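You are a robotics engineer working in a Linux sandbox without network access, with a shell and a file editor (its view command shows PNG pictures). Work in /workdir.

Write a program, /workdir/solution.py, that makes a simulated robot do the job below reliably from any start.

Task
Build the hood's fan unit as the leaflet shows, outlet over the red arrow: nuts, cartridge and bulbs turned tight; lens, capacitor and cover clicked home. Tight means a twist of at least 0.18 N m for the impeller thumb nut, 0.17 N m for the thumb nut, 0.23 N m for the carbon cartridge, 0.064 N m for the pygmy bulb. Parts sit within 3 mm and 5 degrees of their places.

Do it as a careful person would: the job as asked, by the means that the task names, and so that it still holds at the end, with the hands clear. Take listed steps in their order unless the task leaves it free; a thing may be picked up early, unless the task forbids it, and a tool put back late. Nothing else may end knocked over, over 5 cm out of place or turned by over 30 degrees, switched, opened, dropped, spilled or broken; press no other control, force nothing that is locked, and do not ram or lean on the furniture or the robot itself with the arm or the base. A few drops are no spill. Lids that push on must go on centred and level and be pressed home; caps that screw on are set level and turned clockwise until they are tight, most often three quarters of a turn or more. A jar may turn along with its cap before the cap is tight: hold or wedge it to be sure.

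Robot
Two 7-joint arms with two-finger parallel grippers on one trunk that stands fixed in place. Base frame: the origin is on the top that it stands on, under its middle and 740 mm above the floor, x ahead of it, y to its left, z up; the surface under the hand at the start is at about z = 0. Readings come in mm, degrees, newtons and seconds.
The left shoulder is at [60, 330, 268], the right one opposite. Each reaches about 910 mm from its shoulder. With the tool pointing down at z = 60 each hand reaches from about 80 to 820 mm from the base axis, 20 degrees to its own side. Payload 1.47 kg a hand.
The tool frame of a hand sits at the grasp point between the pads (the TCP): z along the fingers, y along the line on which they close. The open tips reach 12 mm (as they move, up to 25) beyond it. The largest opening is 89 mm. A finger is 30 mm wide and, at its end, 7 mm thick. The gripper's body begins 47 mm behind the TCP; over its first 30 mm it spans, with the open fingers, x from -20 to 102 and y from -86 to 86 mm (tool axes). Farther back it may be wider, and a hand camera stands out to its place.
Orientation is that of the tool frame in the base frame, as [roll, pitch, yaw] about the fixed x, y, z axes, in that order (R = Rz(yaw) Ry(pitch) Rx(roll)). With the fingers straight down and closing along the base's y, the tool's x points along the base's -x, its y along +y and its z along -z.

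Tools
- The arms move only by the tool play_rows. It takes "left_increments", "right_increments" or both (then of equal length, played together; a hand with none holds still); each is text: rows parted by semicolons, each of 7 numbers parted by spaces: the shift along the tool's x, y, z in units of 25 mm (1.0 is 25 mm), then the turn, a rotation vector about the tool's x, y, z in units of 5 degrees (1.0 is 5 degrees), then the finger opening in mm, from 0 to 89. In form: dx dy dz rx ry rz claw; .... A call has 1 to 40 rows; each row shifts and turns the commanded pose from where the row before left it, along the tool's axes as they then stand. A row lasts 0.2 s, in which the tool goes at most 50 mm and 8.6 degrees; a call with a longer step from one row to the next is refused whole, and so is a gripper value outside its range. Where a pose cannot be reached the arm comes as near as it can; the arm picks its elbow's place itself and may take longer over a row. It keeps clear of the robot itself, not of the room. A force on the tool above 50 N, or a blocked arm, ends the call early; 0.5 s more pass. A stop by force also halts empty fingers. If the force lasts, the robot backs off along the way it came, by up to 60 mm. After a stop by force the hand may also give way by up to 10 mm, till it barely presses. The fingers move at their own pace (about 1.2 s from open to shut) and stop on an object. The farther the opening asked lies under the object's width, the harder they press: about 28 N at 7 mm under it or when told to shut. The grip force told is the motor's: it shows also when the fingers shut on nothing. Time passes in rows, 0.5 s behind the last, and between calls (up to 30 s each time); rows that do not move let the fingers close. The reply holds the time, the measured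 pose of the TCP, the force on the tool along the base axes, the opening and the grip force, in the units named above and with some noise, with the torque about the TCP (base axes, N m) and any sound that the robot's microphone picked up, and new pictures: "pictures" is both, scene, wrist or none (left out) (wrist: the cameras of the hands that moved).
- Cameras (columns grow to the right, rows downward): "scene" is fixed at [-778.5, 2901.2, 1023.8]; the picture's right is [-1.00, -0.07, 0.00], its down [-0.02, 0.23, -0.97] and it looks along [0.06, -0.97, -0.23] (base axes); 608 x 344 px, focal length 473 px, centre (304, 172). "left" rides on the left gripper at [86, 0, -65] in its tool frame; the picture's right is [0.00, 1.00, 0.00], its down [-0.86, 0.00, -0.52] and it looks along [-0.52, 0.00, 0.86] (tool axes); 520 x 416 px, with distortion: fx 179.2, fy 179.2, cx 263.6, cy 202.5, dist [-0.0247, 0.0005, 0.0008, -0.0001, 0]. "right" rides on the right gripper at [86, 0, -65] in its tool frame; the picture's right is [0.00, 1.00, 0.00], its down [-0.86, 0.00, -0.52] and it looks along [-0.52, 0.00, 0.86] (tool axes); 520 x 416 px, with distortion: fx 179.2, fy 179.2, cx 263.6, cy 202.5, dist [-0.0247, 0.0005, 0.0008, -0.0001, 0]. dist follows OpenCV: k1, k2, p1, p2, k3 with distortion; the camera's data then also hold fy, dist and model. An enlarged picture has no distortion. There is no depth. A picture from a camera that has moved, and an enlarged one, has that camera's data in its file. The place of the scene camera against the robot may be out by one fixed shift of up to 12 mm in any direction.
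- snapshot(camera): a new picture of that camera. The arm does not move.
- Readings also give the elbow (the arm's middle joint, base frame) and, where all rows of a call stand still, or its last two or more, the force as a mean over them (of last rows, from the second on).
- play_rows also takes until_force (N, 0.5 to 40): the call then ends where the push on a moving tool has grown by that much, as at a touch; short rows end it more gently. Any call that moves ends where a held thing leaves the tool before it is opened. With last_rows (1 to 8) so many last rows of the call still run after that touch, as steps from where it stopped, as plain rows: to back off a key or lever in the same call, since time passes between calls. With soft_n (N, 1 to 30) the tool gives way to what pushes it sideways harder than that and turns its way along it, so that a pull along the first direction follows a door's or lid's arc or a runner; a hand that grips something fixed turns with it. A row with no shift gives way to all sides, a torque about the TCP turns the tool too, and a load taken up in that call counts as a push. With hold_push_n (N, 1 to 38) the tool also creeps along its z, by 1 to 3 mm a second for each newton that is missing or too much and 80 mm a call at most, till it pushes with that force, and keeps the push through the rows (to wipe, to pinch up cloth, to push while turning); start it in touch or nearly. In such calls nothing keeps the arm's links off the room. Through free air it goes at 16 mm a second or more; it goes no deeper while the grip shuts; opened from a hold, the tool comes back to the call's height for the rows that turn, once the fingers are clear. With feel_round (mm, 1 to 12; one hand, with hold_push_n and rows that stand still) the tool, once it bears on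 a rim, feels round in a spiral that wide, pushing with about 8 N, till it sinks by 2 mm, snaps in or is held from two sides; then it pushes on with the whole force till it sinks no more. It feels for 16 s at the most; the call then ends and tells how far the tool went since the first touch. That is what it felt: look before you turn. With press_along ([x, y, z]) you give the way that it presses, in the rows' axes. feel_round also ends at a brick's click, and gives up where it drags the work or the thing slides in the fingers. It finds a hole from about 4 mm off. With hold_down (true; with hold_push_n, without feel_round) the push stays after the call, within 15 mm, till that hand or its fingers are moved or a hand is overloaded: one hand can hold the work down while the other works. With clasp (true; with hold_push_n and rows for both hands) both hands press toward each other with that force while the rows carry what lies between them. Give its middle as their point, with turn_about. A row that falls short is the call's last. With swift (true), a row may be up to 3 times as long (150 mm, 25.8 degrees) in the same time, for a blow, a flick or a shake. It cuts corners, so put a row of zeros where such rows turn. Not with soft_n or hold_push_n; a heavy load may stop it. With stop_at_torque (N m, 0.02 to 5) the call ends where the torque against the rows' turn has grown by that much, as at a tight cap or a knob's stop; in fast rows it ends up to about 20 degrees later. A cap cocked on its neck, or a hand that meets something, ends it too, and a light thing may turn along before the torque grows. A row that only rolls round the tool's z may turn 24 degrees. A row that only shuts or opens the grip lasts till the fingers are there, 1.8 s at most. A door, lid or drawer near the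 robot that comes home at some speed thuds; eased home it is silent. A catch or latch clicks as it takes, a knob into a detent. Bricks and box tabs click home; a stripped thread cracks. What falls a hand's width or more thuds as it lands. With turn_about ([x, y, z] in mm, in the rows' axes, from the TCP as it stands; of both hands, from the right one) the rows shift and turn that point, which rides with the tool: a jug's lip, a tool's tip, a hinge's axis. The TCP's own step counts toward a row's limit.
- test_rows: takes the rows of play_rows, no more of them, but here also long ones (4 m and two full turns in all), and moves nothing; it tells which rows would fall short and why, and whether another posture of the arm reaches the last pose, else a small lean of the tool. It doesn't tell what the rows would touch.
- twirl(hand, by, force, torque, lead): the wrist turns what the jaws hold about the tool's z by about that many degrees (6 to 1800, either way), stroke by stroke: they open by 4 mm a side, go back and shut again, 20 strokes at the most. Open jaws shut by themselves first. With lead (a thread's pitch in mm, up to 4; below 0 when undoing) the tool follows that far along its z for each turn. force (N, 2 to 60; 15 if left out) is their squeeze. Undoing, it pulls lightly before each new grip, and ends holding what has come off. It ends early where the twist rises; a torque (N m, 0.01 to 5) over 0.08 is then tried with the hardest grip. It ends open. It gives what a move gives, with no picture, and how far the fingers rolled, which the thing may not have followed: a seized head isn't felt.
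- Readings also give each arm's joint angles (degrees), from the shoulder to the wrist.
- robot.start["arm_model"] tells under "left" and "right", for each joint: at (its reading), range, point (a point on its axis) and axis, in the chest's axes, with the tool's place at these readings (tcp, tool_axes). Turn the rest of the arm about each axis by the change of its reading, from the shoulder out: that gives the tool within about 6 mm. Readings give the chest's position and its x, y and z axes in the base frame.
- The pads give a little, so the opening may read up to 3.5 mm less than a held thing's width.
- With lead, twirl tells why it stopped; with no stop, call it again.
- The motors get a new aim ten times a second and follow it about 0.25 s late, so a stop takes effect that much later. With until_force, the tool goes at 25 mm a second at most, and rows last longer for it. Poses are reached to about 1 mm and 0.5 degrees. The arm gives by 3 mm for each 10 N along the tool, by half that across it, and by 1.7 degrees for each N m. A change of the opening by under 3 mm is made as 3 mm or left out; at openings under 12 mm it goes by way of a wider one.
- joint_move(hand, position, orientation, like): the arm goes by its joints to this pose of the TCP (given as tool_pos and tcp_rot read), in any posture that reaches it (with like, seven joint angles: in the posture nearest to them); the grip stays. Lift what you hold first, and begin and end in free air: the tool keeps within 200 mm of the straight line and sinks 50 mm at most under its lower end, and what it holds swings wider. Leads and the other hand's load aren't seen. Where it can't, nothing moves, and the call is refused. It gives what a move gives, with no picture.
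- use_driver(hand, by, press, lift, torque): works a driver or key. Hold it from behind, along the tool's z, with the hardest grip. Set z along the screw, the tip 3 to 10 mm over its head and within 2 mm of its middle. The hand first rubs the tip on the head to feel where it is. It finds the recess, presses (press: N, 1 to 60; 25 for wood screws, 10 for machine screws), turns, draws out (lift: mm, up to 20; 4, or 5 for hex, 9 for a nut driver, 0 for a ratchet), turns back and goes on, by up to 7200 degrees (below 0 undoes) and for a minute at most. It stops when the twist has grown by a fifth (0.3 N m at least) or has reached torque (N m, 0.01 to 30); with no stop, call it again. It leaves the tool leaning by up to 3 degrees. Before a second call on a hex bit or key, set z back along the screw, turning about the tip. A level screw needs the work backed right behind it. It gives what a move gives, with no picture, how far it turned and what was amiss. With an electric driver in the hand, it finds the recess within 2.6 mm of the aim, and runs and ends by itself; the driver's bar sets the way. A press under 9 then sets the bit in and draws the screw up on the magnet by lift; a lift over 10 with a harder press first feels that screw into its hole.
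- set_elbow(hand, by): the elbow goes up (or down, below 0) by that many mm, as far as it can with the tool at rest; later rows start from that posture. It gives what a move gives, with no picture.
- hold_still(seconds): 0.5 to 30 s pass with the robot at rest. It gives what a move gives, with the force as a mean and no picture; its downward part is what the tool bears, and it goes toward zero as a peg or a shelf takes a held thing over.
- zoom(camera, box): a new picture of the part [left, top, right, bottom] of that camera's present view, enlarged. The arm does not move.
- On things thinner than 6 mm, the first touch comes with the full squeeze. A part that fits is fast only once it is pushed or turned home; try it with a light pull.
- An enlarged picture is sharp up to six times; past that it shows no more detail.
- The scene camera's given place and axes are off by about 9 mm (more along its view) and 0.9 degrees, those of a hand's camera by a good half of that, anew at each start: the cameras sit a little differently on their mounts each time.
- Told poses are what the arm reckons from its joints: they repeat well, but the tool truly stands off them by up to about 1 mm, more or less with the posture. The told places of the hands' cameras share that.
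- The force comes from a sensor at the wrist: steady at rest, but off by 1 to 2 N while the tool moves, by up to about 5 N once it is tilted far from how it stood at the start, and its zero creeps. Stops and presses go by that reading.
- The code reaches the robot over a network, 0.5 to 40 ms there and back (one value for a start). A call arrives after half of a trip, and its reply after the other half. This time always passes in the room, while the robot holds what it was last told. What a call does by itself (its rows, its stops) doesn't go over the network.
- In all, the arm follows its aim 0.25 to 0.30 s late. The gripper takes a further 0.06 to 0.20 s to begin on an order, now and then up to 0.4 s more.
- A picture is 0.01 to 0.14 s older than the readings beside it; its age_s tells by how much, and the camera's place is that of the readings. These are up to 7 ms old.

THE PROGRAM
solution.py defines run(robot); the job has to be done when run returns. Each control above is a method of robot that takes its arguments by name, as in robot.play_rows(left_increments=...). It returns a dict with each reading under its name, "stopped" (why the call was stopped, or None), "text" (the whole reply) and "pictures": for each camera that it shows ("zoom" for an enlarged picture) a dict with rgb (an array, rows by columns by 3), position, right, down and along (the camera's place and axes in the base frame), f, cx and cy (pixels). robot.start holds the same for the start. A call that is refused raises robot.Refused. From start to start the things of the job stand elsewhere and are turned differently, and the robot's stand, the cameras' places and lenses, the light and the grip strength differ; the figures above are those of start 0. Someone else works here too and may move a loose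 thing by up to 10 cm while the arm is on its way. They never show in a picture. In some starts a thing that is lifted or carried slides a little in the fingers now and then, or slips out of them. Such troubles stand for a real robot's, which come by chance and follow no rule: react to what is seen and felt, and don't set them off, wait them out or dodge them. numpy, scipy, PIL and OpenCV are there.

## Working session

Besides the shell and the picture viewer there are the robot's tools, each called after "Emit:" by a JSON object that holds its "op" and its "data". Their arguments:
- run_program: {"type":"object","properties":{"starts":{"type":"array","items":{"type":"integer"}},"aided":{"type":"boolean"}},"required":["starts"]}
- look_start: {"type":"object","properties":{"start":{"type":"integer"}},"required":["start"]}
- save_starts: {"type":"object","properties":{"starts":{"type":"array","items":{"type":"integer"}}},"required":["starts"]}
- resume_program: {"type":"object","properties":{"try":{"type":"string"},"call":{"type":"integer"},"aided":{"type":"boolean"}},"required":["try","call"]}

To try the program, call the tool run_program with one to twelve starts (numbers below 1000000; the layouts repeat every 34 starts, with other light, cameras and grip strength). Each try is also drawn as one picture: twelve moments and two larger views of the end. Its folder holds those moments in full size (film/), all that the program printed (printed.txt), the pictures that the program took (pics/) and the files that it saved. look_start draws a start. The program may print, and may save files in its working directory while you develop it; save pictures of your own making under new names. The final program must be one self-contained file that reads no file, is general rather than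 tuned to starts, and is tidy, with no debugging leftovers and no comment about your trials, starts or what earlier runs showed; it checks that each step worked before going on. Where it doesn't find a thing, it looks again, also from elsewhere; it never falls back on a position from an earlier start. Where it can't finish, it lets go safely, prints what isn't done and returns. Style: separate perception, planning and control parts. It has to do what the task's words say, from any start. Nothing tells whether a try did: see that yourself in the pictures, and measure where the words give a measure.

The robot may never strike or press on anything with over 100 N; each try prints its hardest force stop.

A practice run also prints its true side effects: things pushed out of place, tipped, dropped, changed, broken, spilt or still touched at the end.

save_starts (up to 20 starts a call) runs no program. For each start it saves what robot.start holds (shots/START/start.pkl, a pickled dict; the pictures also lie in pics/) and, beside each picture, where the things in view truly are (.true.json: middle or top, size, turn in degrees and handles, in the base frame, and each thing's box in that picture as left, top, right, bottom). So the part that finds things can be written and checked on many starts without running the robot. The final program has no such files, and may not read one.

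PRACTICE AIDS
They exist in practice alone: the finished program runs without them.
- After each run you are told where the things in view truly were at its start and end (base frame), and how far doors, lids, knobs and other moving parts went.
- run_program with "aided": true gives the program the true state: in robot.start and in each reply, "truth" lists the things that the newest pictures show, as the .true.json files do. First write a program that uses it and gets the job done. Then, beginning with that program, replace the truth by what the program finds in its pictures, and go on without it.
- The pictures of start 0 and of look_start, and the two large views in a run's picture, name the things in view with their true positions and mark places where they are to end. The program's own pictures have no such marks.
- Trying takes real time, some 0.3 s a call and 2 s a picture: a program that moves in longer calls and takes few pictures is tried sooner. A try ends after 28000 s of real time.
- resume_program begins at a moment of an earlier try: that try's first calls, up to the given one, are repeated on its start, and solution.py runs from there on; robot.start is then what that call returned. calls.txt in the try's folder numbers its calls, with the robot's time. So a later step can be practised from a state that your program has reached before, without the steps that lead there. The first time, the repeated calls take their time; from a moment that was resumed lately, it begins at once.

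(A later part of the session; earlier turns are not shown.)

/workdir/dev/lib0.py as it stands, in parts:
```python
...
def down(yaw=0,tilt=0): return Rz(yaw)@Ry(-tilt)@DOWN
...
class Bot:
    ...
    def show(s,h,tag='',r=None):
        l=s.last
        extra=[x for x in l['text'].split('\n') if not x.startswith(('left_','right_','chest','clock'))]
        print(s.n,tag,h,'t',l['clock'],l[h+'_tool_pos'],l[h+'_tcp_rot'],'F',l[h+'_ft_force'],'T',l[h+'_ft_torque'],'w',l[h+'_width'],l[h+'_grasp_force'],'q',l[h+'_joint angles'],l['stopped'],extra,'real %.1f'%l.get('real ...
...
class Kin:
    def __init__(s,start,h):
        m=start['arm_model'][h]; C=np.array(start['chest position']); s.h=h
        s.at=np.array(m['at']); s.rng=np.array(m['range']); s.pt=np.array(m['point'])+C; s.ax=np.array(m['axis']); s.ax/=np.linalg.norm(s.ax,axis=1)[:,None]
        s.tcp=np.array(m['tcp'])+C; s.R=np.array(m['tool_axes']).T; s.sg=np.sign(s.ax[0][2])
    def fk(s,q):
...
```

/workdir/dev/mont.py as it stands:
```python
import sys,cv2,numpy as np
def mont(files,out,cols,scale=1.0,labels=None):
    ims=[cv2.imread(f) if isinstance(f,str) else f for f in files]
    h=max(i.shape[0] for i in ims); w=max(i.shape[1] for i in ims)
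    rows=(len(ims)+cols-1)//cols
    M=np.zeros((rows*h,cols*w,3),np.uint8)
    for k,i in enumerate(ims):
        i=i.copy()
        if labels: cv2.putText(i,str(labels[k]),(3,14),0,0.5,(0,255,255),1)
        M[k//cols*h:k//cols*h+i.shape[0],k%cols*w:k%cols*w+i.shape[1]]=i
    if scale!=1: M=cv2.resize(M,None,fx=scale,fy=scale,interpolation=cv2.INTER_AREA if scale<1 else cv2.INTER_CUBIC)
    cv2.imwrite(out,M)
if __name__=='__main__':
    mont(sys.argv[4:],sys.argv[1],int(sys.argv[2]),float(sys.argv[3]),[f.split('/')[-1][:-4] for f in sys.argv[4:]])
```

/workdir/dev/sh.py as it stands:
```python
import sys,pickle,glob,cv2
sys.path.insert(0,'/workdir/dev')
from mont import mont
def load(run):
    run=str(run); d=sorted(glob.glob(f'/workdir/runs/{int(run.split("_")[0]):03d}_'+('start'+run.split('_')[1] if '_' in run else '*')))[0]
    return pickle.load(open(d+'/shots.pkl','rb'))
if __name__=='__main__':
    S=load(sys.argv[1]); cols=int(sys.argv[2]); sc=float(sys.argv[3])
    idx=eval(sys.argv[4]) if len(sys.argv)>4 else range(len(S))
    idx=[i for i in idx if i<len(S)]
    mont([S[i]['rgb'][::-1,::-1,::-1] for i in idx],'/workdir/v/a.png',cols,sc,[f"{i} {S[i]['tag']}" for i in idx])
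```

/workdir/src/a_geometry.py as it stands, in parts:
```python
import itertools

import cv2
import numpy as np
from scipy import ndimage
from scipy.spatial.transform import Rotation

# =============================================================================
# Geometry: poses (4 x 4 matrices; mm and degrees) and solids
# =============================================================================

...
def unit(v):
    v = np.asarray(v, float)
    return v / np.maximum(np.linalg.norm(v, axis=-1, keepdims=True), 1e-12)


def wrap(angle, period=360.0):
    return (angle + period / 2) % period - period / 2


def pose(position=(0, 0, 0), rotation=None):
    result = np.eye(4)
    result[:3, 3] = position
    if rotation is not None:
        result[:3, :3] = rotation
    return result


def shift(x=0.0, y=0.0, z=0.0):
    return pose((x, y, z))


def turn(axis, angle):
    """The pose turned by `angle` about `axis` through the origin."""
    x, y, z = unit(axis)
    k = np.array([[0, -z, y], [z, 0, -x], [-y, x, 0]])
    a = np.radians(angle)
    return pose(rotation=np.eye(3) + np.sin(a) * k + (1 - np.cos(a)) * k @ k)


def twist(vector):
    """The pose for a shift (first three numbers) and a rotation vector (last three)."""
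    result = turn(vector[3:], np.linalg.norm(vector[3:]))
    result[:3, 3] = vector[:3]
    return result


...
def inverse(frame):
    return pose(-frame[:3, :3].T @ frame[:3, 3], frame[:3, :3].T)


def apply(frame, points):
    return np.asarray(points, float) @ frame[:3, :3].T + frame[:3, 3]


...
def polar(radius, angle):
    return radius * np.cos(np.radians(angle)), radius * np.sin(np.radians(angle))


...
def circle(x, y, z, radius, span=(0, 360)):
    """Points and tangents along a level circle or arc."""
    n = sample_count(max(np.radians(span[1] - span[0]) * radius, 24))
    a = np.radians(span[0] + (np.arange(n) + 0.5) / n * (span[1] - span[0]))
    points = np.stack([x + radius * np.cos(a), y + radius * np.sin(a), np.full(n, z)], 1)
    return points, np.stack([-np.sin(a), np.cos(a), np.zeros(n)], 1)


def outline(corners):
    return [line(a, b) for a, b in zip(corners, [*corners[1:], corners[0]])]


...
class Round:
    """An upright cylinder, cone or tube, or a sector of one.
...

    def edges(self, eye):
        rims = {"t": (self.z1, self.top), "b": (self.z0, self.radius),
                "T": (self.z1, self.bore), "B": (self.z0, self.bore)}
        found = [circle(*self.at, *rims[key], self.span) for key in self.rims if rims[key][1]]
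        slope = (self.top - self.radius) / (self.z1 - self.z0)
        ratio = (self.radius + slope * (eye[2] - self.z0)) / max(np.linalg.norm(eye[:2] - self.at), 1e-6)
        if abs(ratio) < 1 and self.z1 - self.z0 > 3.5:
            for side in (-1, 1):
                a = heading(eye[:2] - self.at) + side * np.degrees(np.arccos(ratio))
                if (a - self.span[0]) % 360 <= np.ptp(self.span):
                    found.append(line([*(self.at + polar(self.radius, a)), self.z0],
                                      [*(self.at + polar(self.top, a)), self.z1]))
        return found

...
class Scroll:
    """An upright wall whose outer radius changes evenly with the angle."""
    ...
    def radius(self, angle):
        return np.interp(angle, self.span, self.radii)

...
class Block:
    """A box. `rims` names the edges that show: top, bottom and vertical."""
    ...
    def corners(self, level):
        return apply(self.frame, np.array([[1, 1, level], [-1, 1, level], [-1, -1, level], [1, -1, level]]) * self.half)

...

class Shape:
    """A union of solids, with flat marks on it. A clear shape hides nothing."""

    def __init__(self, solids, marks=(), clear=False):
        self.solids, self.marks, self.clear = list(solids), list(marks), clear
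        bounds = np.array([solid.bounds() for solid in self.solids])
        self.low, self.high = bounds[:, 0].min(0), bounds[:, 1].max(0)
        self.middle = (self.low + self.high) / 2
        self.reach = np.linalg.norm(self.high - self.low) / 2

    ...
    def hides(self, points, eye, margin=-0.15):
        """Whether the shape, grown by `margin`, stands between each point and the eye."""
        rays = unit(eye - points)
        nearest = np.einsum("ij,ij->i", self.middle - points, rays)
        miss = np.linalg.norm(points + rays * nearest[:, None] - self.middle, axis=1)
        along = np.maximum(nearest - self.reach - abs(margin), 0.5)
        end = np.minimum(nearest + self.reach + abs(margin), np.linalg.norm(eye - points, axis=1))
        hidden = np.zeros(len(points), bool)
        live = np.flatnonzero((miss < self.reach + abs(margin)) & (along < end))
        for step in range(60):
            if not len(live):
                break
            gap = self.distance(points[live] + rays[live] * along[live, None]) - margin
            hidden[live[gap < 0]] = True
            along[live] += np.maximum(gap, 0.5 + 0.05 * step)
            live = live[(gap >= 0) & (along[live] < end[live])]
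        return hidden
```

```bash
cd /workdir; python - <<'E'
import re
s=open('src/a_geometry.py').read()
s=s.replace('''import itertools

import cv2
import numpy as np
from scipy import ndimage
from scipy.spatial.transform import Rotation
''','''import itertools
from dataclasses import dataclass, field
from functools import cached_property, lru_cache

import cv2
import numpy as np
from scipy import ndimage
from scipy.spatial import ConvexHull, cKDTree
from scipy.spatial.transform import Rotation
''')
s=s.replace('''class Shape:
''','''class Hull:
    """The convex hull of some corners. Its distance errs on the near side."""

    def __init__(self, corners):
        self.corners = np.array(corners, float)
        self.planes = np.unique(ConvexHull(self.corners).equations.round(6), axis=0)

    def distance(self, points):
        return (self.planes[:, :3] @ points.T + self.planes[:, 3:]).max(0)

    def edges(self, eye):
        return []

    def bounds(self):
        return self.corners.min(0), self.corners.max(0)


class Shape:
''')
s=s.replace('''    def edges(self, eye):
        found = [edge for solid in self.solids''','''    @cached_property
    def surface(self):
        """Points all over the surface, a few millimetres apart."""
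        found = []
        for solid in self.solids:
            low, high = np.array(solid.bounds(), float)
            step = np.clip(np.sort(high - low)[1] / 30, 2.5, 7.0)
            axes = [np.linspace(a, b, int((b - a) / step) + 2) for a, b in zip(low, high)]
            grid = np.stack(np.meshgrid(*axes), -1).reshape(-1, 3)
            grid = grid[np.abs(solid.distance(grid)) < 0.55 * step]
            slope = np.stack([solid.distance(grid + 0.1 * e) - solid.distance(grid - 0.1 * e) for e in (X, Y, Z)], 1)
            found.append(grid - solid.distance(grid)[:, None] * unit(slope))
        points = np.concatenate(found)
        return points[self.distance(points) > -1.0]

    def edges(self, eye):
        found = [edge for solid in self.solids''')
open('src/a_geometry.py','w').write(s)
E
cat > src/b_parts.py <<'E'


# =============================================================================
# Models: the hand, the parts, and where the leaflet puts them
# =============================================================================

FULL_OPENING = 89.0
FINGER_HALF_WIDTH = 15.0


def finger_reach(opening):
    """How far the fingertips stand beyond the TCP."""
    return np.sqrt(55.0 ** 2 - (opening / 2 - 9) ** 2) - 29.5


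@lru_cache(maxsize=None)
def hand_shape(opening):
    """The gripper and its camera in the tool frame."""
    def slab(half_width, profile):
        return Hull([(x, y, z) for x in (-half_width, half_width) for y, z in profile])

    def box(x, y, z):
        return Hull(list(itertools.product(x, y, z)))

    pad, tip = opening / 2, finger_reach(opening)
    knuckle, rise = 56 + 0.35 * opening, -36 - 0.36 * max(opening, 15)
    finger = [(pad, tip), (pad + 7, tip), (pad + 15, tip - 18), (pad + 15, tip - 43), (pad, tip - 43)]
    linkage = [(pad + 2, tip - 41), (pad + 16, tip - 41), (knuckle, rise), (knuckle, rise - 14), (52, -88), (10, -52)]
    solids = [slab(half_width, [(side * y, z) for y, z in profile])
              for side in (-1, 1) for half_width, profile in ((FINGER_HALF_WIDTH, finger), (13, linkage))]
    solids.append(Hull([(a * x, b * 52, z) for a in (-1, 1) for b in (-1, 1) for x, z in ((23, -47), (38, -157))]))
    solids.append(Hull([(*polar(46, a), z) for a in range(0, 360, 45) for z in (-157, -215)]))
    solids.append(box((-57, -25), (-18, 18), (-122, -82)))
    camera = [box((74, 111), (-14, 14), (-99, -61)), box((30, 100), (-8, 8), (-132, -94))]
    return Shape(solids + camera), Shape(solids)


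@dataclass(eq=False)
class Grasp:
    frame: np.ndarray   # the tool in the part's frame
    width: float        # of the part between the pads
    opening: float      # of the fingers on the way there
    cost: float = 0.0


def pinch(frame, width, pitch=0.0, below=0.0, beyond=np.inf, aside=0.0, play=16.0, cost=0.0):
    """Grasps, camera either way, that close along the y axis of `frame` on its origin.

    The hand comes down that frame's z axis, leaning by `pitch` toward its x axis, with the pads
    `aside` off centre. The fingertips go at most `below` under the origin and `beyond` past it.
    """
    sin, cos = abs(np.sin(np.radians(pitch))), np.cos(np.radians(pitch))
    depth = min((below - (FINGER_HALF_WIDTH - aside) * sin) / max(cos, 1e-6),
                (beyond - (FINGER_HALF_WIDTH + aside) * cos) / max(sin, 1e-6))
    tool = frame @ turn(Y, pitch) @ shift(-np.sign(pitch) * aside, 0, finger_reach(width) - depth) @ turn(Y, 180)
    opening = min(width + play, FULL_OPENING)
    return [Grasp(tool @ turn(Z, flip), width, opening, cost) for flip in (0, 180)]


def squat_grasps(width, height, below, pitches=(0, 15, 30)):
    """Grasps on an upright round part: from straight above or, at a cost, leaning."""
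    return [grasp for pitch in pitches
            for grasp in pinch(shift(z=height), width, pitch, below, aside=6.0 * (pitch > 0), cost=pitch / 6)]


def slender_grasps(width, height, below):
    """Grasps on a round part that may stand or lie."""
    grasps = pinch(shift(z=height), width, 0, below)
    for pitch in (30, 45, 60, 90):
        grasps += pinch(shift(z=height), width, pitch, below + 6, width / 2 - 2, play=20, cost=1.0)
    return grasps


def spins(count):
    return [turn(Z, 360 * i / count) for i in range(count)]


@dataclass(eq=False)
class Part:
    name: str
    shape: Shape
    symmetry: list = field(default_factory=lambda: spins(1))   # poses that leave the part as it is
    grasps: list = field(default_factory=list)
    rests: list = field(default_factory=lambda: [pose()])      # how it can stand or lie on the table


@dataclass(eq=False)
class Thing:
    """A part at a place in the base frame."""
    part: Part
    frame: np.ndarray

    @property
    def middle(self):
        return apply(self.frame, self.part.shape.middle)

    def surface(self):
        return apply(self.frame, self.part.shape.surface)

    def hides(self, points, eye, margin):
        back = inverse(self.frame)
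        return self.part.shape.hides(apply(back, points), apply(back, eye), margin)


def lying(radius, length):
    return shift(-length / 2, 0, radius) @ turn(Y, 90)


ROUND = spins(24)
PLATE_TOP = 12.0
FAN = np.array([-45.0, 28.0])
STUDS = [FAN + polar(36, angle) for angle in (90, 210, 330)]
RODS = [FAN + (side * 89, 0) for side in (-1, 1)]
LAMP, TERMINAL, CLIP = np.array([112.0, 28.0]), np.array([-90.0, -90.0]), np.array([30.0, -90.0])
SOCKETS = [LAMP + (0, side * 35) for side in (-1, 1)]

PLATE = Part("plate", Shape(
    [Block((300, 250), 4, PLATE_TOP, rims="t"), Block((41, 121), PLATE_TOP, 20, LAMP, rims="tv"),
     Block((45, 29), PLATE_TOP, 23.3, TERMINAL, rims="tv"), Round(16.7, PLATE_TOP, 26, CLIP, bore=13),
     *[Round(3, PLATE_TOP, 32, at, rims="b") for at in STUDS],
     *[Round(2.9, PLATE_TOP, 120, at, rims="b") for at in RODS],
     *[Round(12.4, 20, 40, at, bore=7.5) for at in SOCKETS]],
    [*[circle(*(TERMINAL + (x, y)), 24.5, 2.85) for x in (-13, 0, 13) for y in (-7, 7)],
     *outline([(-117, 102.5, PLATE_TOP), (-87, 102.5, PLATE_TOP), (-102, 121, PLATE_TOP)])]))

GROMMET = Part("grommet", Shape([Round(8.9, 0, 9, bore=3.5)]), ROUND, squat_grasps(17.8, 4.5, 2.7))

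MOTOR = Part("motor", Shape(
    [Round(26.1, 0, 36.6, rims="b"), Round(9, 36.6, 39.4), Round(3, 39.4, 60, rims="b"),
     *[Round(8.75, 0, 2.8, polar(36, angle), bore=3.58, rims="tT") for angle in (90, 210, 330)]],
    [circle(0, 0, 8.4, 26.2), circle(0, 0, 28.6, 26.2)]),
    spins(3),
    [grasp for angle in range(0, 60, 15) for pitch in (0, -20, 20)
     for grasp in pinch(turn(Z, angle) @ shift(z=24), 52.2, pitch, 10.5, cost=abs(pitch) / 8)])

IMPELLER = Part("impeller", Shape(
    [Round(55, 33.5, 36, bore=43.8), Round(54, 0, 3.5, rims="b"), Round(53, 3.5, 33.5, bore=45, rims=""),
     Round(10.55, 3.5, 8.35, bore=3.5)]),
    ROUND,
    [grasp for pitch in (0, -20, 20)
     for grasp in pinch(shift(0, 48.2, 24), 13.6, pitch, 12, play=14, cost=abs(pitch) / 8)])

IMPELLER_NUT = Part("impeller nut", Shape([Round(7.8, 0, 16.2, rims="b"), Round(12.7, 16.2, 27.1)]),
                    ROUND, squat_grasps(25.2, 22, 8))

VOLUTE = Scroll((-180, 122), (80.9, 66.85), 4, 90)
HOUSING = Part("housing", Shape(
    [VOLUTE, Block((4, 89.5), 0, 90, (-78.9, 44.75), rims="tb"), Block((4, 38.5), 0, 90, (-34.2, 70.25)),
     Block((48.7, 28.1), 87, 90, (-56.55, 75.45), rims="t"),
     *[Round(8.65, 0, 90, (side * 89, 0), bore=3.6) for side in (-1, 1)]]),
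    grasps=[grasp for angle in (-150, -130, -110, -90, -70, -50) for pitch in (0, -20, 20)
            for grasp in pinch(turn(Z, angle - 87) @ shift(0, VOLUTE.radius(angle) - 2.7, 75), 5.5, pitch, 15,
                               play=11, cost=abs(pitch) / 8)])

GUARD = Part("guard", Shape(
    [Round(81.8, 0, 4.1, bore=51.8, rims="tT"), Round(11.9, 0, 21, rims="t"),
     *[Round(10.9, 0, 4.1, (side * 89, 0), bore=4.05, rims="tT") for side in (-1, 1)]]),
    spins(2),
    [grasp for angle in range(0, 180, 15) for grasp in pinch(turn(Z, angle) @ shift(z=13), 23.8, 0, 6.5)[:1]])

THUMB_NUT = Part("thumb nut", Shape([Round(12.5, 5.3, 16.8, bore=3.2), Round(7.5, 0, 5.3, rims="")]),
                 ROUND, squat_grasps(25, 11, 6.5))

CARTRIDGE = Part("cartridge", Shape(
    [Round(60.1, 0, 22.1), Block((55.7, 12.1), 22.1, 39.5, rims="tv")], [circle(0, 0, 22.1, 55.7)]),
    spins(2), pinch(shift(z=31), 12.1, 0, 6.5)[:1])

BULB = Part("bulb", Shape(
    [Round(6.8, 4, 21.7, rims=""), Round(3, 0, 4, top=6.8, rims=""), Round(7.5, 21.7, 29.6, top=13, rims="b"),
     Round(13, 29.6, 47, rims=""), Round(13, 47, 54.2, top=10.3, rims="t"), Round(10.3, 54.2, 57, top=3, rims="")]),
    ROUND, slender_grasps(26, 39, 9), [pose(), lying(13, 57)])

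HOLDER = Part("bulb holder", Shape([Block((100, 40), 0, 20)], [circle(x, 0, 20, 7.85) for x in (-28, 28)]), spins(2))

CAPACITOR = Part("capacitor", Shape([Round(12.4, 0, 51)]), ROUND, slender_grasps(24.8, 38, 12),
                 [pose(), lying(12.4, 51)])

COVER = Part("cover", Shape([Block((53.1, 37.2), 0, 21.5)]), spins(2),
             [grasp for angle, width in ((0, 37.2), (90, 53.1)) for pitch in (0, 15, 30)
              for grasp in pinch(turn(Z, angle) @ shift(z=13), width, pitch, 10.5, cost=pitch / 15)])


def lens_grasps():
    """Across its width from the closed side, or across its height by a corner."""
    grasps = [grasp for y in (0, 20, 40) for grasp in
              pinch(shift(0, y, 62) @ turn(Z, 90), 50, 0, 14, cost=y / 15)]
    for pitch in (30, 45, 60):
        grasps += pinch(shift(0, 49, 61) @ turn(Z, 90), 50, pitch, 20, 20, cost=3.0)
    for side in (-1, 1):
        flank = turn(Y, side * 90) @ shift(-side * 38, 0, 0) @ turn(Z, 90)
        grasps += pinch(flank @ shift(0, 0, 14), 76, 0, 14, cost=1.0)
        for pitch in (30, 45, 60):
            grasps += pinch(flank @ shift(54, 0, 14), 76, pitch, 20, 20, cost=1.0)
    return grasps


LENS = Part("lens", Shape([Block((50, 130), 0, 76)], clear=True), spins(2), lens_grasps(),
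            [pose(), shift(-38, 0, 25) @ turn(Y, 90), shift(0, 38, 65) @ turn(X, 90)])


@dataclass(eq=False)
class Seat:
    """Where a part belongs on the plate."""
    name: str
    part: Part
    frame: np.ndarray      # in the plate's frame
    entry: float           # how far above it the part first meets its guide
    twist: float = 0.0     # N m that make a screwed part tight
    clicks: bool = False


STEPS = [
    *[Seat(f"grommet {i + 1}", GROMMET, shift(*at, PLATE_TOP), 20) for i, at in enumerate(STUDS)],
    Seat("motor", MOTOR, shift(*FAN, 21), 11),
    Seat("impeller", IMPELLER, shift(*FAN, 60.3), 21),
    Seat("impeller nut", IMPELLER_NUT, shift(*FAN, 68.6), 13, twist=0.18),
    Seat("housing", HOUSING, shift(*FAN, PLATE_TOP), 108),
    Seat("guard", GUARD, shift(*FAN, 102), 18),
    *[Seat(f"thumb nut {i + 1}", THUMB_NUT, shift(*at, 106), 14, twist=0.17) for i, at in enumerate(RODS)],
    Seat("cartridge", CARTRIDGE, shift(*FAN, 106), 18, twist=0.23),
    *[Seat(f"bulb {i + 1}", BULB, shift(*at, 20), 20, twist=0.064) for i, at in enumerate(SOCKETS)],
    Seat("cover", COVER, shift(*TERMINAL, PLATE_TOP), 13, clicks=True),
    Seat("capacitor", CAPACITOR, shift(*CLIP, PLATE_TOP), 14, clicks=True),
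    Seat("lens", LENS, shift(*LAMP, PLATE_TOP), 66, clicks=True),
]
E
cat > dev/build.py <<'E'
import glob,sys
s=''.join(open(f).read() for f in sorted(glob.glob('/workdir/src/?_*.py')))
open('/workdir/dev/sol.py','w').write(s)
if 'final' in sys.argv: open('/workdir/solution.py','w').write(s)
E
python dev/build.py; cd dev; python - <<'E'
import time
from sol import *
np.set_printoptions(precision=2,suppress=True)
for p in (PLATE,GROMMET,MOTOR,IMPELLER,HOUSING,GUARD,LENS,BULB,CARTRIDGE):
    t=time.time(); print(p.name,len(p.shape.surface),len(p.grasps),round(time.time()-t,2))
for g in LENS.grasps[::2]: print(g.frame[:3,3],g.frame[:3,2],g.frame[:3,1],g.width)
for g in BULB.grasps[::2]: print(g.frame[:3,3],g.frame[:3,2],apply(g.frame,[[15,0,finger_reach(26)],[-15,0,finger_reach(26)]]).ravel())
E
```

```text
plate 9630 0 0.01
grommet 268 6 0.0
motor 2530 24 0.0
impeller 4748 6 0.0
housing 8830 36 0.01
guard 1942 12 0.0
lens 6546 28 0.01
bulb 1600 10 0.0
cartridge 2768 1 0.0
[ 0.    0.   71.12] [ 0.  0. -1.] [-1.  0.  0.] 50
[ 0.   20.   71.12] [ 0.  0. -1.] [-1.  0.  0.] 50
[ 0.   40.   71.12] [ 0.  0. -1.] [-1.  0.  0.] 50
[ 0.   53.55 68.88] [-0.   -0.5  -0.87] [-1.  0.  0.] 50
[ 0.   55.96 67.96] [-0.   -0.71 -0.71] [-1.  0.  0.] 50
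[ 0.   56.88 65.55] [-0.   -0.87 -0.5 ] [-1.  0.  0.] 50
[-17.23   0.    38.  ] [ 1.  0. -0.] [-0.  0. -1.] 76
[-16.78  55.61  38.  ] [ 0.87 -0.5  -0.  ] [-0.  0. -1.] 76
[-16.79  56.79  38.  ] [ 0.71 -0.71 -0.  ] [-0.  0. -1.] 76
[-15.61  56.78  38.  ] [ 0.5  -0.87 -0.  ] [-0.  0. -1.] 76
[17.23  0.   38.  ] [-1.  0. -0.] [-0.  0.  1.] 76
[16.78 55.61 38.  ] [-0.87 -0.5  -0.  ] [-0.  0.  1.] 76
[16.79 56.79 38.  ] [-0.71 -0.71 -0.  ] [-0.  0.  1.] 76
[15.61 56.78 38.  ] [-0.5  -0.87  0.  ] [-0.  0.  1.] 76
[ 0.    0.   55.35] [ 0.  0. -1.] [-15.   0.  30.  15.   0.  30.]
[14.67  0.   64.4 ] [-0.5   0.   -0.87] [-11.     0.    49.95  14.98   0.    34.95]
[17.53  0.   56.53] [-0.71  0.   -0.71] [-11.     0.    49.21  10.21   0.    28.  ]
[18.48  0.   49.67] [-0.87  0.   -0.5 ] [-10.98   0.    49.98   4.02   0.    24.  ]
[25.35  0.   39.  ] [-1.  0. -0.] [-0.  0. 54.  0.  0. 24.]
```

```bash
cd /workdir; python - <<'E'
s=open('src/b_parts.py').read()
a=s.index('def pinch('); b=s.index('def spins(')
s=s[:a]+'''def pinch(frame, width, low, pitch=0.0, x=0.0, play=16.0, cost=0.0):
    """Two grasps, with the camera either way, that close along the y axis of `frame`.

    The hand comes down that frame's z axis, leaning by `pitch` toward its x axis. The fingertips
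    end with their middle at `x` and their lowest corner at the height `low`.
    """
    tips = shift(x, 0, low + FINGER_HALF_WIDTH * abs(np.sin(np.radians(pitch))))
    tool = frame @ tips @ turn(Y, pitch) @ shift(z=finger_reach(width)) @ turn(Y, 180)
    return [Grasp(tool @ turn(Z, flip), width, min(width + play, FULL_OPENING), cost) for flip in (0, 180)]


def squat_grasps(width, low):
    """Grasps on an upright round part: from straight above or, at a cost, leaning."""
    return [grasp for pitch, x in ((0, 0), (15, -6), (30, -7))
            for grasp in pinch(pose(), width, low, pitch, x, cost=pitch / 5)]


def slender_grasps(width, low):
    """Grasps on a round part that may stand or lie."""
    grasps = pinch(pose(), width, low + 7)
    for pitch in (30, 45, 60, 90):
        x = FINGER_HALF_WIDTH * np.cos(np.radians(pitch)) - width / 2 + 2
        grasps += pinch(pose(), width, low, pitch, x, play=20, cost=1.0)
    return grasps


'''+s[b:]
s=s.replace('squat_grasps(17.8, 4.5, 2.7)','squat_grasps(17.8, 1.8)')
s=s.replace('pinch(turn(Z, angle) @ shift(z=24), 52.2, pitch, 10.5, cost','pinch(turn(Z, angle), 52.2, 13.5, pitch, cost')
s=s.replace('pinch(shift(0, 48.2, 24), 13.6, pitch, 12, play=14,','pinch(shift(y=48.2), 13.6, 12, pitch, play=14,')
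s=s.replace('squat_grasps(25.2, 22, 8)','squat_grasps(25.2, 13)')
s=s.replace('''shift(0, VOLUTE.radius(angle) - 2.7, 75), 5.5, pitch, 15,''','''shift(y=VOLUTE.radius(angle) - 2.7), 5.5, 60, pitch,''')
s=s.replace('pinch(turn(Z, angle) @ shift(z=13), 23.8, 0, 6.5)','pinch(turn(Z, angle), 23.8, 6.5)')
s=s.replace('squat_grasps(25, 11, 6.5)','squat_grasps(25, 4.5)')
s=s.replace('pinch(shift(z=31), 12.1, 0, 6.5)','pinch(pose(), 12.1, 24.5)')
s=s.replace('slender_grasps(26, 39, 9)','slender_grasps(26, 23)').replace('slender_grasps(24.8, 38, 12)','slender_grasps(24.8, 20)')
s=s.replace('pinch(turn(Z, angle) @ shift(z=13), width, pitch, 10.5, cost','pinch(turn(Z, angle), width, 3, pitch, cost')
a=s.index('    grasps = [grasp for y in (0, 20, 40)'); b=s.index('LENS = Part')
s=s[:a]+'''    grasps = [grasp for x in (0, 20, 40) for grasp in pinch(turn(Z, 90), 50, 48, 0, x, cost=x / 15)]
    flanks = [shift(z=38) @ turn(Y, side * 90) @ turn(Z, 90) for side in (-1, 1)]
    for flank in flanks:
        grasps += pinch(flank, 76, 0, cost=1.0)
    for pitch in (30, 45, 60):
        grasps += pinch(turn(Z, 90), 50, 39, pitch, 44, cost=3.0)
        for flank in flanks:
            grasps += pinch(flank, 76, -6, pitch, 47, cost=1.0)
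    return grasps


'''+s[b:]
open('src/b_parts.py','w').write(s)
E
cat > src/c_perception.py <<'E'


# =============================================================================
# Perception: fitting the models' edges to pictures
# =============================================================================

class Picture:
    """An undistorted picture, with the hand that took it."""

    def __init__(self, data, mount, hand, blinds):
        u, _, v = np.linalg.svd(np.array([data["right"], data["down"], data["along"]]).T)
        self.told = pose(data["position"], u @ v)
        self.mount, self.hand, self.blinds = mount, hand, blinds
        self.rgb, self.focal = np.asarray(data["rgb"]), data["f"]
        self.centre = np.array([data["cx"], data["cy"]]) - 0.5
        self.size = np.array(self.rgb.shape[1::-1])

    @property
    def camera(self):
        return self.told @ self.mount

    @cached_property
    def tones(self):
        return cv2.GaussianBlur(np.sqrt(self.rgb.astype(np.float32) / 255 + 0.01), (0, 0), 0.9)

    def project(self, points):
        """Pixels and depths of points in the base frame."""
        local = apply(inverse(self.camera), points)
        depth = local[..., 2]
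        return local[..., :2] / np.maximum(depth, 1.0)[..., None] * self.focal + self.centre, depth

    def shows(self, points, others=(), margin=1.0):
        """Which points lie in the picture, with neither the robot nor one of `others` in front."""
        pixels, depth = self.project(points)
        shown = (depth > 20) & (pixels > 3).all(1) & (pixels < self.size - 4).all(1)
        for thing in (*self.blinds, *others):
            if not thing.part.shape.clear and shown.any():
                shown[shown] = ~thing.hides(points[shown], self.camera[:3, 3], margin)
        return shown

    def edge_peaks(self, pixels, normals, reach, count=4):
        """Offsets and strengths of the strongest edges along each normal."""
        steps = np.arange(-reach - 1, reach + 1.01, 0.5)
        tangents = normals[:, ::-1] * [-1, 1]
        profile = 0
        for aside in (-1.5, 0, 1.5):
            grid = (pixels[:, None] + steps[:, None] * normals[:, None] + aside * tangents[:, None]).astype(np.float32)
            profile = profile + cv2.remap(self.tones, grid, None, cv2.INTER_LINEAR, None, cv2.BORDER_REPLICATE) / 3
        slope = np.linalg.norm(profile[:, 2:] - profile[:, :-2], axis=2)
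        before, here, after = slope[:, :-2], slope[:, 1:-1], slope[:, 2:]
        strengths = np.where((here > before) & (here >= after), here, 0)
        offsets = steps[2:-2] + 0.25 * (before - after) / np.minimum(before - 2 * here + after, -1e-9)
        best = np.argsort(-strengths, axis=1)[:, :count]
        return np.take_along_axis(offsets, best, 1), np.take_along_axis(strengths, best, 1)


def visible_edges(picture, things, others):
    """Points and tangents, in the base frame, of the edges of `things` that the picture should show."""
    eye, found = picture.camera[:3, 3], []
    for thing in things:
        points, tangents = thing.part.shape.edges(apply(inverse(thing.frame), eye))
        points, tangents = apply(thing.frame, points), tangents @ thing.frame[:3, :3].T
        shown = picture.shows(points, others)
        shown &= np.linalg.norm(np.cross(tangents, unit(points - eye)), axis=1) > 0.3
        for blind in things:
            if not blind.part.shape.clear and shown.any():
                shown[shown] = ~blind.hides(points[shown], eye, -0.15)
        found.append((points[shown], tangents[shown]))
    return np.concatenate([f[0] for f in found]), np.concatenate([f[1] for f in found])


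@dataclass
class Fit:
    motion: np.ndarray   # takes the things from where they were thought to be to where they are seen
    mount: np.ndarray    # the camera on its mount
    support: float       # share of the expected edge points that were found
    points: int          # number of expected edge points


LEVEL = np.array([1.0, 1.0, 0.0, 0.0, 0.0, 0.0])
YAW = np.array([0.0, 0.0, 0.0, 0.0, 0.0, 1.0])
FINE = (1.2, 0.8, 0.5, 0.4, 0.3, 0.3)


def fit_edges(pictures, things, pivot, freedom, spreads=FINE, others=(), mount_freedom=np.zeros(6)):
    """Move `things` as one body until their edges lie on those in the pictures.

    `freedom` tells by how much they may be off along and about the axes of `pivot`, and
    `mount_freedom` the same for the camera. Edges are sought within each of `spreads` in turn.
    """
    sigma = np.maximum(np.r_[freedom, mount_freedom], 1e-4)
    state, mount, edges = np.zeros(12), pictures[0].mount, {}
    motion, found, expected = pose(), 0, 0
    for step, spread in enumerate(spreads):
        normal, pull = np.diag(sigma ** -2.0), -state * sigma ** -2.0
        moved, found, expected = motion @ pivot, 0, 0
        for picture in pictures:
            if step in (0, len(spreads) - 4):
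                points, tangents = visible_edges(picture, [Thing(t.part, motion @ t.frame) for t in things], others)
                edges[picture] = apply(inverse(motion), points), tangents @ motion[:3, :3]
            points, tangents = apply(motion, edges[picture][0]), edges[picture][1] @ motion[:3, :3].T
            if len(points) < 3:
                continue
            camera = picture.camera
            pixels, depth = picture.project(points)
            normals = unit(picture.project(points + 0.1 * tangents)[0] - pixels)[:, ::-1] * [-1, 1]
            scale = picture.focal / np.maximum(depth, 20)
            window = np.maximum(0.6 * spread * scale, 0.8)
            offsets, strengths = picture.edge_peaks(pixels, normals, int(min(40, 2.5 * window.max() + 1)))
            weights = np.minimum(strengths, 0.04) * (strengths > 0.008) * np.exp(-0.5 * (offsets / window[:, None]) ** 2)
            total = weights.sum(1)
            error = (weights * offsets).sum(1) / (total + 1e-9)
            weight = 0.2 * total / (total + 0.01) / window ** 2
            outward = np.einsum("ij,ij->i", normals, pixels - picture.centre) / picture.focal
            gradient = np.c_[normals, -outward] * scale[:, None] @ camera[:3, :3].T
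            jacobian = np.hstack([sign * block @ frame[:3, :3] for sign, frame in ((1, moved), (-1, camera))
                                  for block in (gradient, np.radians(np.cross(points - frame[:3, 3], gradient)))])
            normal += jacobian.T @ (jacobian * weight[:, None])
            pull += jacobian.T @ (weight * error)
            found, expected = found + np.sum(total > 0.008), expected + len(points)
        state += np.linalg.solve(normal, pull) * (1.3 if spread > 1 else 1.0)
        motion = pivot @ twist(state[:6]) @ inverse(pivot)
        if mount_freedom.any():
            for picture in pictures:
                picture.mount = mount @ twist(state[6:])
    return Fit(motion, pictures[0].mount, found / max(expected, 1), expected)
E
cat > src/d_kinematics.py <<'E'


# =============================================================================
# Planning: postures of an arm
# =============================================================================

def rotations(axis, angles):
    """Rotation matrices about one axis for an array of angles."""
    k = np.cross(np.eye(3), axis)
    a = np.radians(angles)[..., None, None]
    return np.eye(3) + np.sin(a) * k + (1 - np.cos(a)) * (k @ k)


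def angle_about(axis, source, target):
    """The angle about `axis` that takes `source` nearest to `target`."""
    across = np.sum(source * target, -1) - (source @ axis) * (target @ axis)
    return np.degrees(np.arctan2(np.cross(source, target) @ axis, across))


def two_turns(first, second, source, target, branch):
    """The angles about two square axes, `second` applied first, that take `source` to `target`."""
    a, b = target @ first, source @ second
    rest = np.sum(source * source, -1) - a ** 2 - b ** 2
    between = (a[..., None] * first + b[..., None] * second
               + (branch * np.sqrt(np.maximum(rest, 0)))[..., None] * np.cross(first, second))
    return angle_about(first, between, target), angle_about(second, source, between), rest > -1e-9


def rotate(matrices, vectors):
    return (matrices @ np.asarray(vectors)[..., None])[..., 0]


class Kinematics:
    """An arm with a ball shoulder, an elbow and a wrist whose last axis is set off."""

    def __init__(self, model, chest):
        self.at, self.limits = np.array(model["at"]), np.array(model["range"])
        self.points, self.axes = apply(chest, model["point"]), unit(np.array(model["axis"]) @ chest[:3, :3].T)
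        self.tool = chest @ pose(model["tcp"], np.array(model["tool_axes"]).T)
        self.shoulder = self.points[1]
        self.wrist_turns = np.arange(self.limits[6, 0] + 5, self.limits[6, 1] - 4, 2.5)

    def joint_points(self, joints):
        """A point on each joint's axis, and last the tool's pose."""
        frame, points = pose(), []
        for point, axis, angle in zip(self.points, self.axes, joints - self.at):
            points.append(apply(frame, point))
            frame = frame @ pose(point) @ turn(axis, angle) @ pose(-point)
        return np.array(points), frame @ self.tool

    def links(self, joints):
        """Points along the middle of the arm, from the shoulder to the wrist's last joint."""
        points, tool = self.joint_points(joints)
        knots = [points[1], points[2], points[3], points[4], apply(tool, [0, 0, -235])]
        return np.concatenate([np.linspace(a, b, int(np.linalg.norm(b - a) / 30) + 2) for a, b in zip(knots, knots[1:])])

    def postures(self, tools):
        """The easiest joint angles for each pose of the tool, and their cost (infinite out of reach)."""
        a, at, shoulder, elbow, wrist = self.axes, self.at, self.shoulder, self.points[3], self.points[4]
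        motion = (np.asarray(tools) @ inverse(self.tool))[:, None, None]
        last = rotations(a[6], at[6] - self.wrist_turns)[:, None]
        hand = motion[..., :3, :3] @ last
        centre = rotate(motion[..., :3, :3], self.points[6] + last @ (wrist - self.points[6])) + motion[..., :3, 3]

        upper, fore = shoulder - elbow, wrist - elbow
        radii = np.linalg.norm(np.cross([upper, fore], a[3]), axis=1)
        span = np.sum((centre - shoulder) ** 2, -1) - ((fore - upper) @ a[3]) ** 2
        cosine = (radii @ radii - span) / (2 * radii.prod())
        folded = angle_about(a[3], fore, upper)
        bend = folded - np.sign(folded) * np.degrees(np.arccos(np.clip(cosine, -1, 1)))
        forearm = rotations(a[3], bend)

        from_hand = rotate(np.swapaxes(hand, -1, -2), shoulder - centre)
        from_forearm = rotate(np.swapaxes(forearm, -1, -2), upper) - fore
        roll, nod, met = two_turns(a[4], a[5], from_hand, from_forearm, np.array([-1.0, 1.0]))
        upper_arm = hand @ np.swapaxes(forearm @ rotations(a[4], roll) @ rotations(a[5], nod), -1, -2)

        options = []
        for branch in (-1.0, 1.0):
            swing, lift, _ = two_turns(a[0], a[1], a[2], upper_arm @ a[2], branch)
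            rest = np.swapaxes(rotations(a[0], swing) @ rotations(a[1], lift), -1, -2) @ upper_arm
            spin = angle_about(a[2], a[3], rest @ a[3])
            changes = np.broadcast_arrays(swing, lift, spin, bend, roll, nod, (self.wrist_turns - at[6])[:, None])
            options.append(np.stack(changes, -1))
        middle = self.limits.mean(1)
        joints = middle + wrap(np.stack(options, -2) + at - middle)

        margin = np.minimum(joints - self.limits[:, 0], self.limits[:, 1] - joints)
        reached = (met & (np.abs(cosine) < 0.995))[..., None] & (margin > 4).all(-1)
        elbow_lean = np.abs(upper_arm @ a[3])[..., 2:]
        cost = (np.sum(np.maximum(1 - margin / 25, 0) ** 2, -1) * 4 + 6 * elbow_lean ** 2
                + (joints[..., 2] / 120) ** 2 + (joints[..., 4] / 100) ** 2
                + 40 * np.maximum(-cosine - 0.85, 0)[..., None])
        cost = np.where(reached, cost, np.inf).reshape(len(tools), -1)
        best = np.arange(len(tools)), cost.argmin(1)
        return joints.reshape(len(tools), -1, 7)[best], cost[best]
E
python dev/build.py; cd dev; cat > t_kin.py <<'E'
import time,pickle
from sol import *
from lib0 import down
from sh import load
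np.set_printoptions(precision=1,suppress=True,linewidth=180)
st=pickle.load(open('../shots/0/start.pkl','rb'))
K={h:Kinematics(st['arm_model'][h],pose(st['chest position'])) for h in('left','right')}
for c in load('7')[:30:2]+load('6_0')[::3]:
    T=pose(*c['pose']); k=K[c['hand']]; q,cost=k.postures([T]); e=k.joint_points(q[0])[1]
    print(c['hand'][0],np.array(c['q']),q[0],cost.round(2),(e-T)[:3,3])
k=K['left']
t=time.time()
for r in (100,130,160,190,220,250,300,500,650,700,730,760,800,840):
    T=[pose((60+r,330,30),down(y)) for y in range(0,360,30)]
    q,c=k.postures(T); print(r,c,q[6],q[3])
print(time.time()-t)
E
OMP_NUM_THREADS=1 python t_kin.py
```

```text
l [ 13.7 -42.3   0.4 145.1   0.2  77.2 -75.7] [ 15.  -42.3  -0.5 145.1  -0.5  77.1 -75. ] [0.] [0. 0. 0.]
l [ 20.1 -23.1   1.2 138.4   0.4  64.9 -24. ] [ 24.4 -23.2  -2.6 138.4  -1.3  64.8 -22.5] [0.] [ 0.  0. -0.]
l [ -2.7 -28.3   1.4 142.4   0.9  65.9  42.9] [ -3.6 -28.3   2.1 142.4   1.3  65.8  42.5] [0.] [0. 0. 0.]
l [ -2.  -61.4   0.2 159.7   0.2  81.6 133.1] [ -2.7 -61.4   0.7 159.7   0.7  81.6 132.5] [0.1] [0. 0. 0.]
l [ 48.2 -15.1  -0.6 131.8  -9.9  73.9 -38.5] [ 41.4 -15.2   5.6 131.9  -8.4  73.6 -40. ] [0.] [ 0. -0.  0.]
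l [-13.    8.1  -1.1 117.7  16.   58.9  66.9] [-17.8   8.1   3.9 117.7  15.2  58.8  67.5] [0.] [ 0.  0. -0.]
l [ -4.2   6.6   4.8 125.5  17.7  49.1  78.8] [  7.9   6.6  -7.6 125.4  19.5  49.5  77.5] [0.] [-0.  0. -0.]
l [-62.   13.   -2.2 127.7   8.   52.2  20.4] [-60.4  13.1  -3.8 127.7   8.5  52.2  20. ] [0.] [-0.  0. -0.]
l [-48.5  -9.3   4.1 148.9 -11.2  50.4 -36.6] [-53.9  -9.4   9.4 148.9 -10.   50.3 -37.5] [0.] [0. 0. 0.]
r [ 65.2  39.8   2.   53.1  -1.3  87.2 156.9] [ 68.9  39.9  -5.   53.1   3.3  87.2 155. ] [0.7] [ 0. -0. -0.]
r [ 58.2  31.3   0.1  73.    0.1  75.6 103.2] [ 59.9  31.3  -2.2  73.    1.4  75.5 102.5] [0.] [ 0. -0.  0.]
r [  1.9 -12.2  -0.4 163.1  21.4  38.3  43.6] [ -2.6 -12.2   4.4 163.   22.9  38.7  42.5] [0.4] [-0. -0. -0.]
r [ 40.4  54.6   1.8  48.5 -14.5  82.4 -65.8] [ 42.9  54.4  -3.8  48.8  -9.9  81.7 -67.5] [2.] [ 0. -0.  0.]
r [ 41.3 -12.2   1.5 134.7   0.3  57.3 132.8] [ 39.8 -12.1   3.  134.7   0.8  57.3 132.5] [0.] [ 0. -0. -0.]
r [ 41.3 -12.2   1.5 134.7   0.3  57.3 132.8] [ 39.8 -12.1   3.  134.7   0.8  57.3 132.5] [0.] [ 0. -0. -0.]
l [ -47.1  -20.2    1.9  131.     0.4   69.3 -135.5] [ -45.4  -20.2    0.4  131.    -0.2   69.3 -135. ] [0.] [-0.  0.  0.]
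l [ -87.2  -37.6   -3.4  145.6   -2.2   72.2 -119.4] [ -93.5  -37.6    1.7  145.6    1.    72.1 -122.5] [0.] [-0.  0.  0.]
l [-22.1 -25.8  -0.8 156.5 -23.9  54.1 -67.8] [-27.5 -25.9   4.7 156.7 -21.2  53.2 -70. ] [0.1] [0. 0. 0.]
l [ -44.3   33.8    3.4   58.4   -2.    88.  -131.2] [ -41.3   33.9   -1.7   58.3    0.9   88.1 -132.5] [0.] [-0.  0.  0.]
l [ -31.4   -8.8    1.3  126.5    0.6   62.2 -120.3] [ -29.    -8.8   -1.   126.5    0.2   62.1 -120. ] [0.] [-0.  0. -0.]
r [ 36.7 -26.9   3.  156.   17.7  43.1 117.5] [ 41.7 -26.9  -2.1 156.1  14.3  42.5 120. ] [0.] [ 0. -0. -0.]
r [ 18.7 -66.6  -0.6 166.4  -0.2  80.4 -41.4] [ 17.3 -66.7   0.5 166.4   0.7  80.4 -42.5] [0.7] [ 0. -0.  0.]
r [  9.8 -15.8  -0.1 144.   16.2  45.3 113. ] [ 16.8 -16.   -6.8 144.2  13.6  44.7 115. ] [0.] [ 0. -0. -0.]
100 [5.1 5.1 5.1 5.1 5.1 5.1 5.1 5.1 5.1 5.1 5.1 5.1] [  50.9  -21.2  -32.9  175.3  152.6  -25.3 -135. ] [ 50.9 -21.3 -32.9 175.4 152.6 -25.3 135. ]
130 [3.9 3.9 3.9 3.9 3.9 3.9 3.9 3.9 3.9 3.9 3.9 3.9] [  60.7  -16.3  -45.9  169.5  151.2  -24.7 -137.5] [ 60.6 -16.3 -45.9 169.6 151.2 -24.7 132.5]
160 [3.2 3.2 3.2 3.2 3.2 3.2 3.2 3.2 3.2 3.2 3.2 3.2] [  76.9  -13.3  -64.4  163.6  150.7  -25.  -140. ] [ 76.8 -13.3 -64.4 163.7 150.7 -25.  130. ]
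190 [3.1 3.1 3.1 3.1 3.1 3.1 3.1 3.1 3.1 3.1 3.1 3.1] [ -97.3  -15.4   84.5  158.6 -144.9  -27.3  135. ] [ -97.2  -15.4   84.4  158.6 -144.9  -27.3   45. ]
220 [3. 3. 3. 3. 3. 3. 3. 3. 3. 3. 3. 3.] [ -64.5   14.3   74.8  151.8  149.3  -27.8 -142.5] [-64.5  14.3  74.8 151.8 149.3 -27.8 127.5]
250 [2.4 1.9 1.9 1.9 1.9 1.9 1.9 1.9 1.9 1.9 1.9 1.9] [ -0.  -15.4   0.  173.2   0.   22.2   0. ] [ -0.  -15.5   0.  173.2  -0.   22.2 -90. ]
300 [1.3 0.4 0.4 0.4 0.4 0.4 0.4 0.4 0.4 0.4 0.4 0.4] [ -0.   -5.7   0.  163.6   0.   22.1   0. ] [ -0.   -5.7   0.  163.6  -0.   22.1 -90. ]
500 [1.3 0.  0.  0.  0.  0.  0.  0.  0.  0.  0.  0. ] [  0.   23.8  -0.  121.7   0.   34.5   0. ] [ -0.   23.7   0.  121.8  -0.   34.5 -90. ]
650 [2.5 0.  0.  0.  0.  0.  0.  0.  0.  0.  0.  0. ] [-0.  48.6  0.  78.7 -0.  52.7  0. ] [ -0.   48.6   0.   78.7  -0.   52.7 -90. ]
700 [3.9 0.  0.  0.  0.  0.  0.  0.  0.  0.  0.  0. ] [-0.  61.8  0.  54.8 -0.  63.5  0. ] [ -0.   61.7   0.   54.8  -0.   63.4 -90. ]
730 [inf inf inf inf inf inf inf inf inf inf inf inf] [   4.1  104.3   12.2   22.9  165.2  -53.4 -170. ] [ -56.8   81.   -93.8   22.9   90.    99.7 -170. ]
760 [inf inf inf inf inf inf inf inf inf inf inf inf] [   4.3  106.9   11.3   22.9  166.   -50.7 -170. ] [ -56.8   81.9  -93.5   22.9   90.    98.8 -170. ]
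800 [inf inf inf inf inf inf inf inf inf inf inf inf] [   4.5  109.9   10.4   22.9  166.7  -47.7 -170. ] [ -56.9   82.7  -93.1   22.9   90.    97.9 -170. ]
840 [inf inf inf inf inf inf inf inf inf inf inf inf] [   4.7  112.5    9.7   22.9  167.2  -45.  -170. ] [ -56.9   83.4  -92.8   22.9   90.    97.1 -170. ]
0.1436455249786377
```

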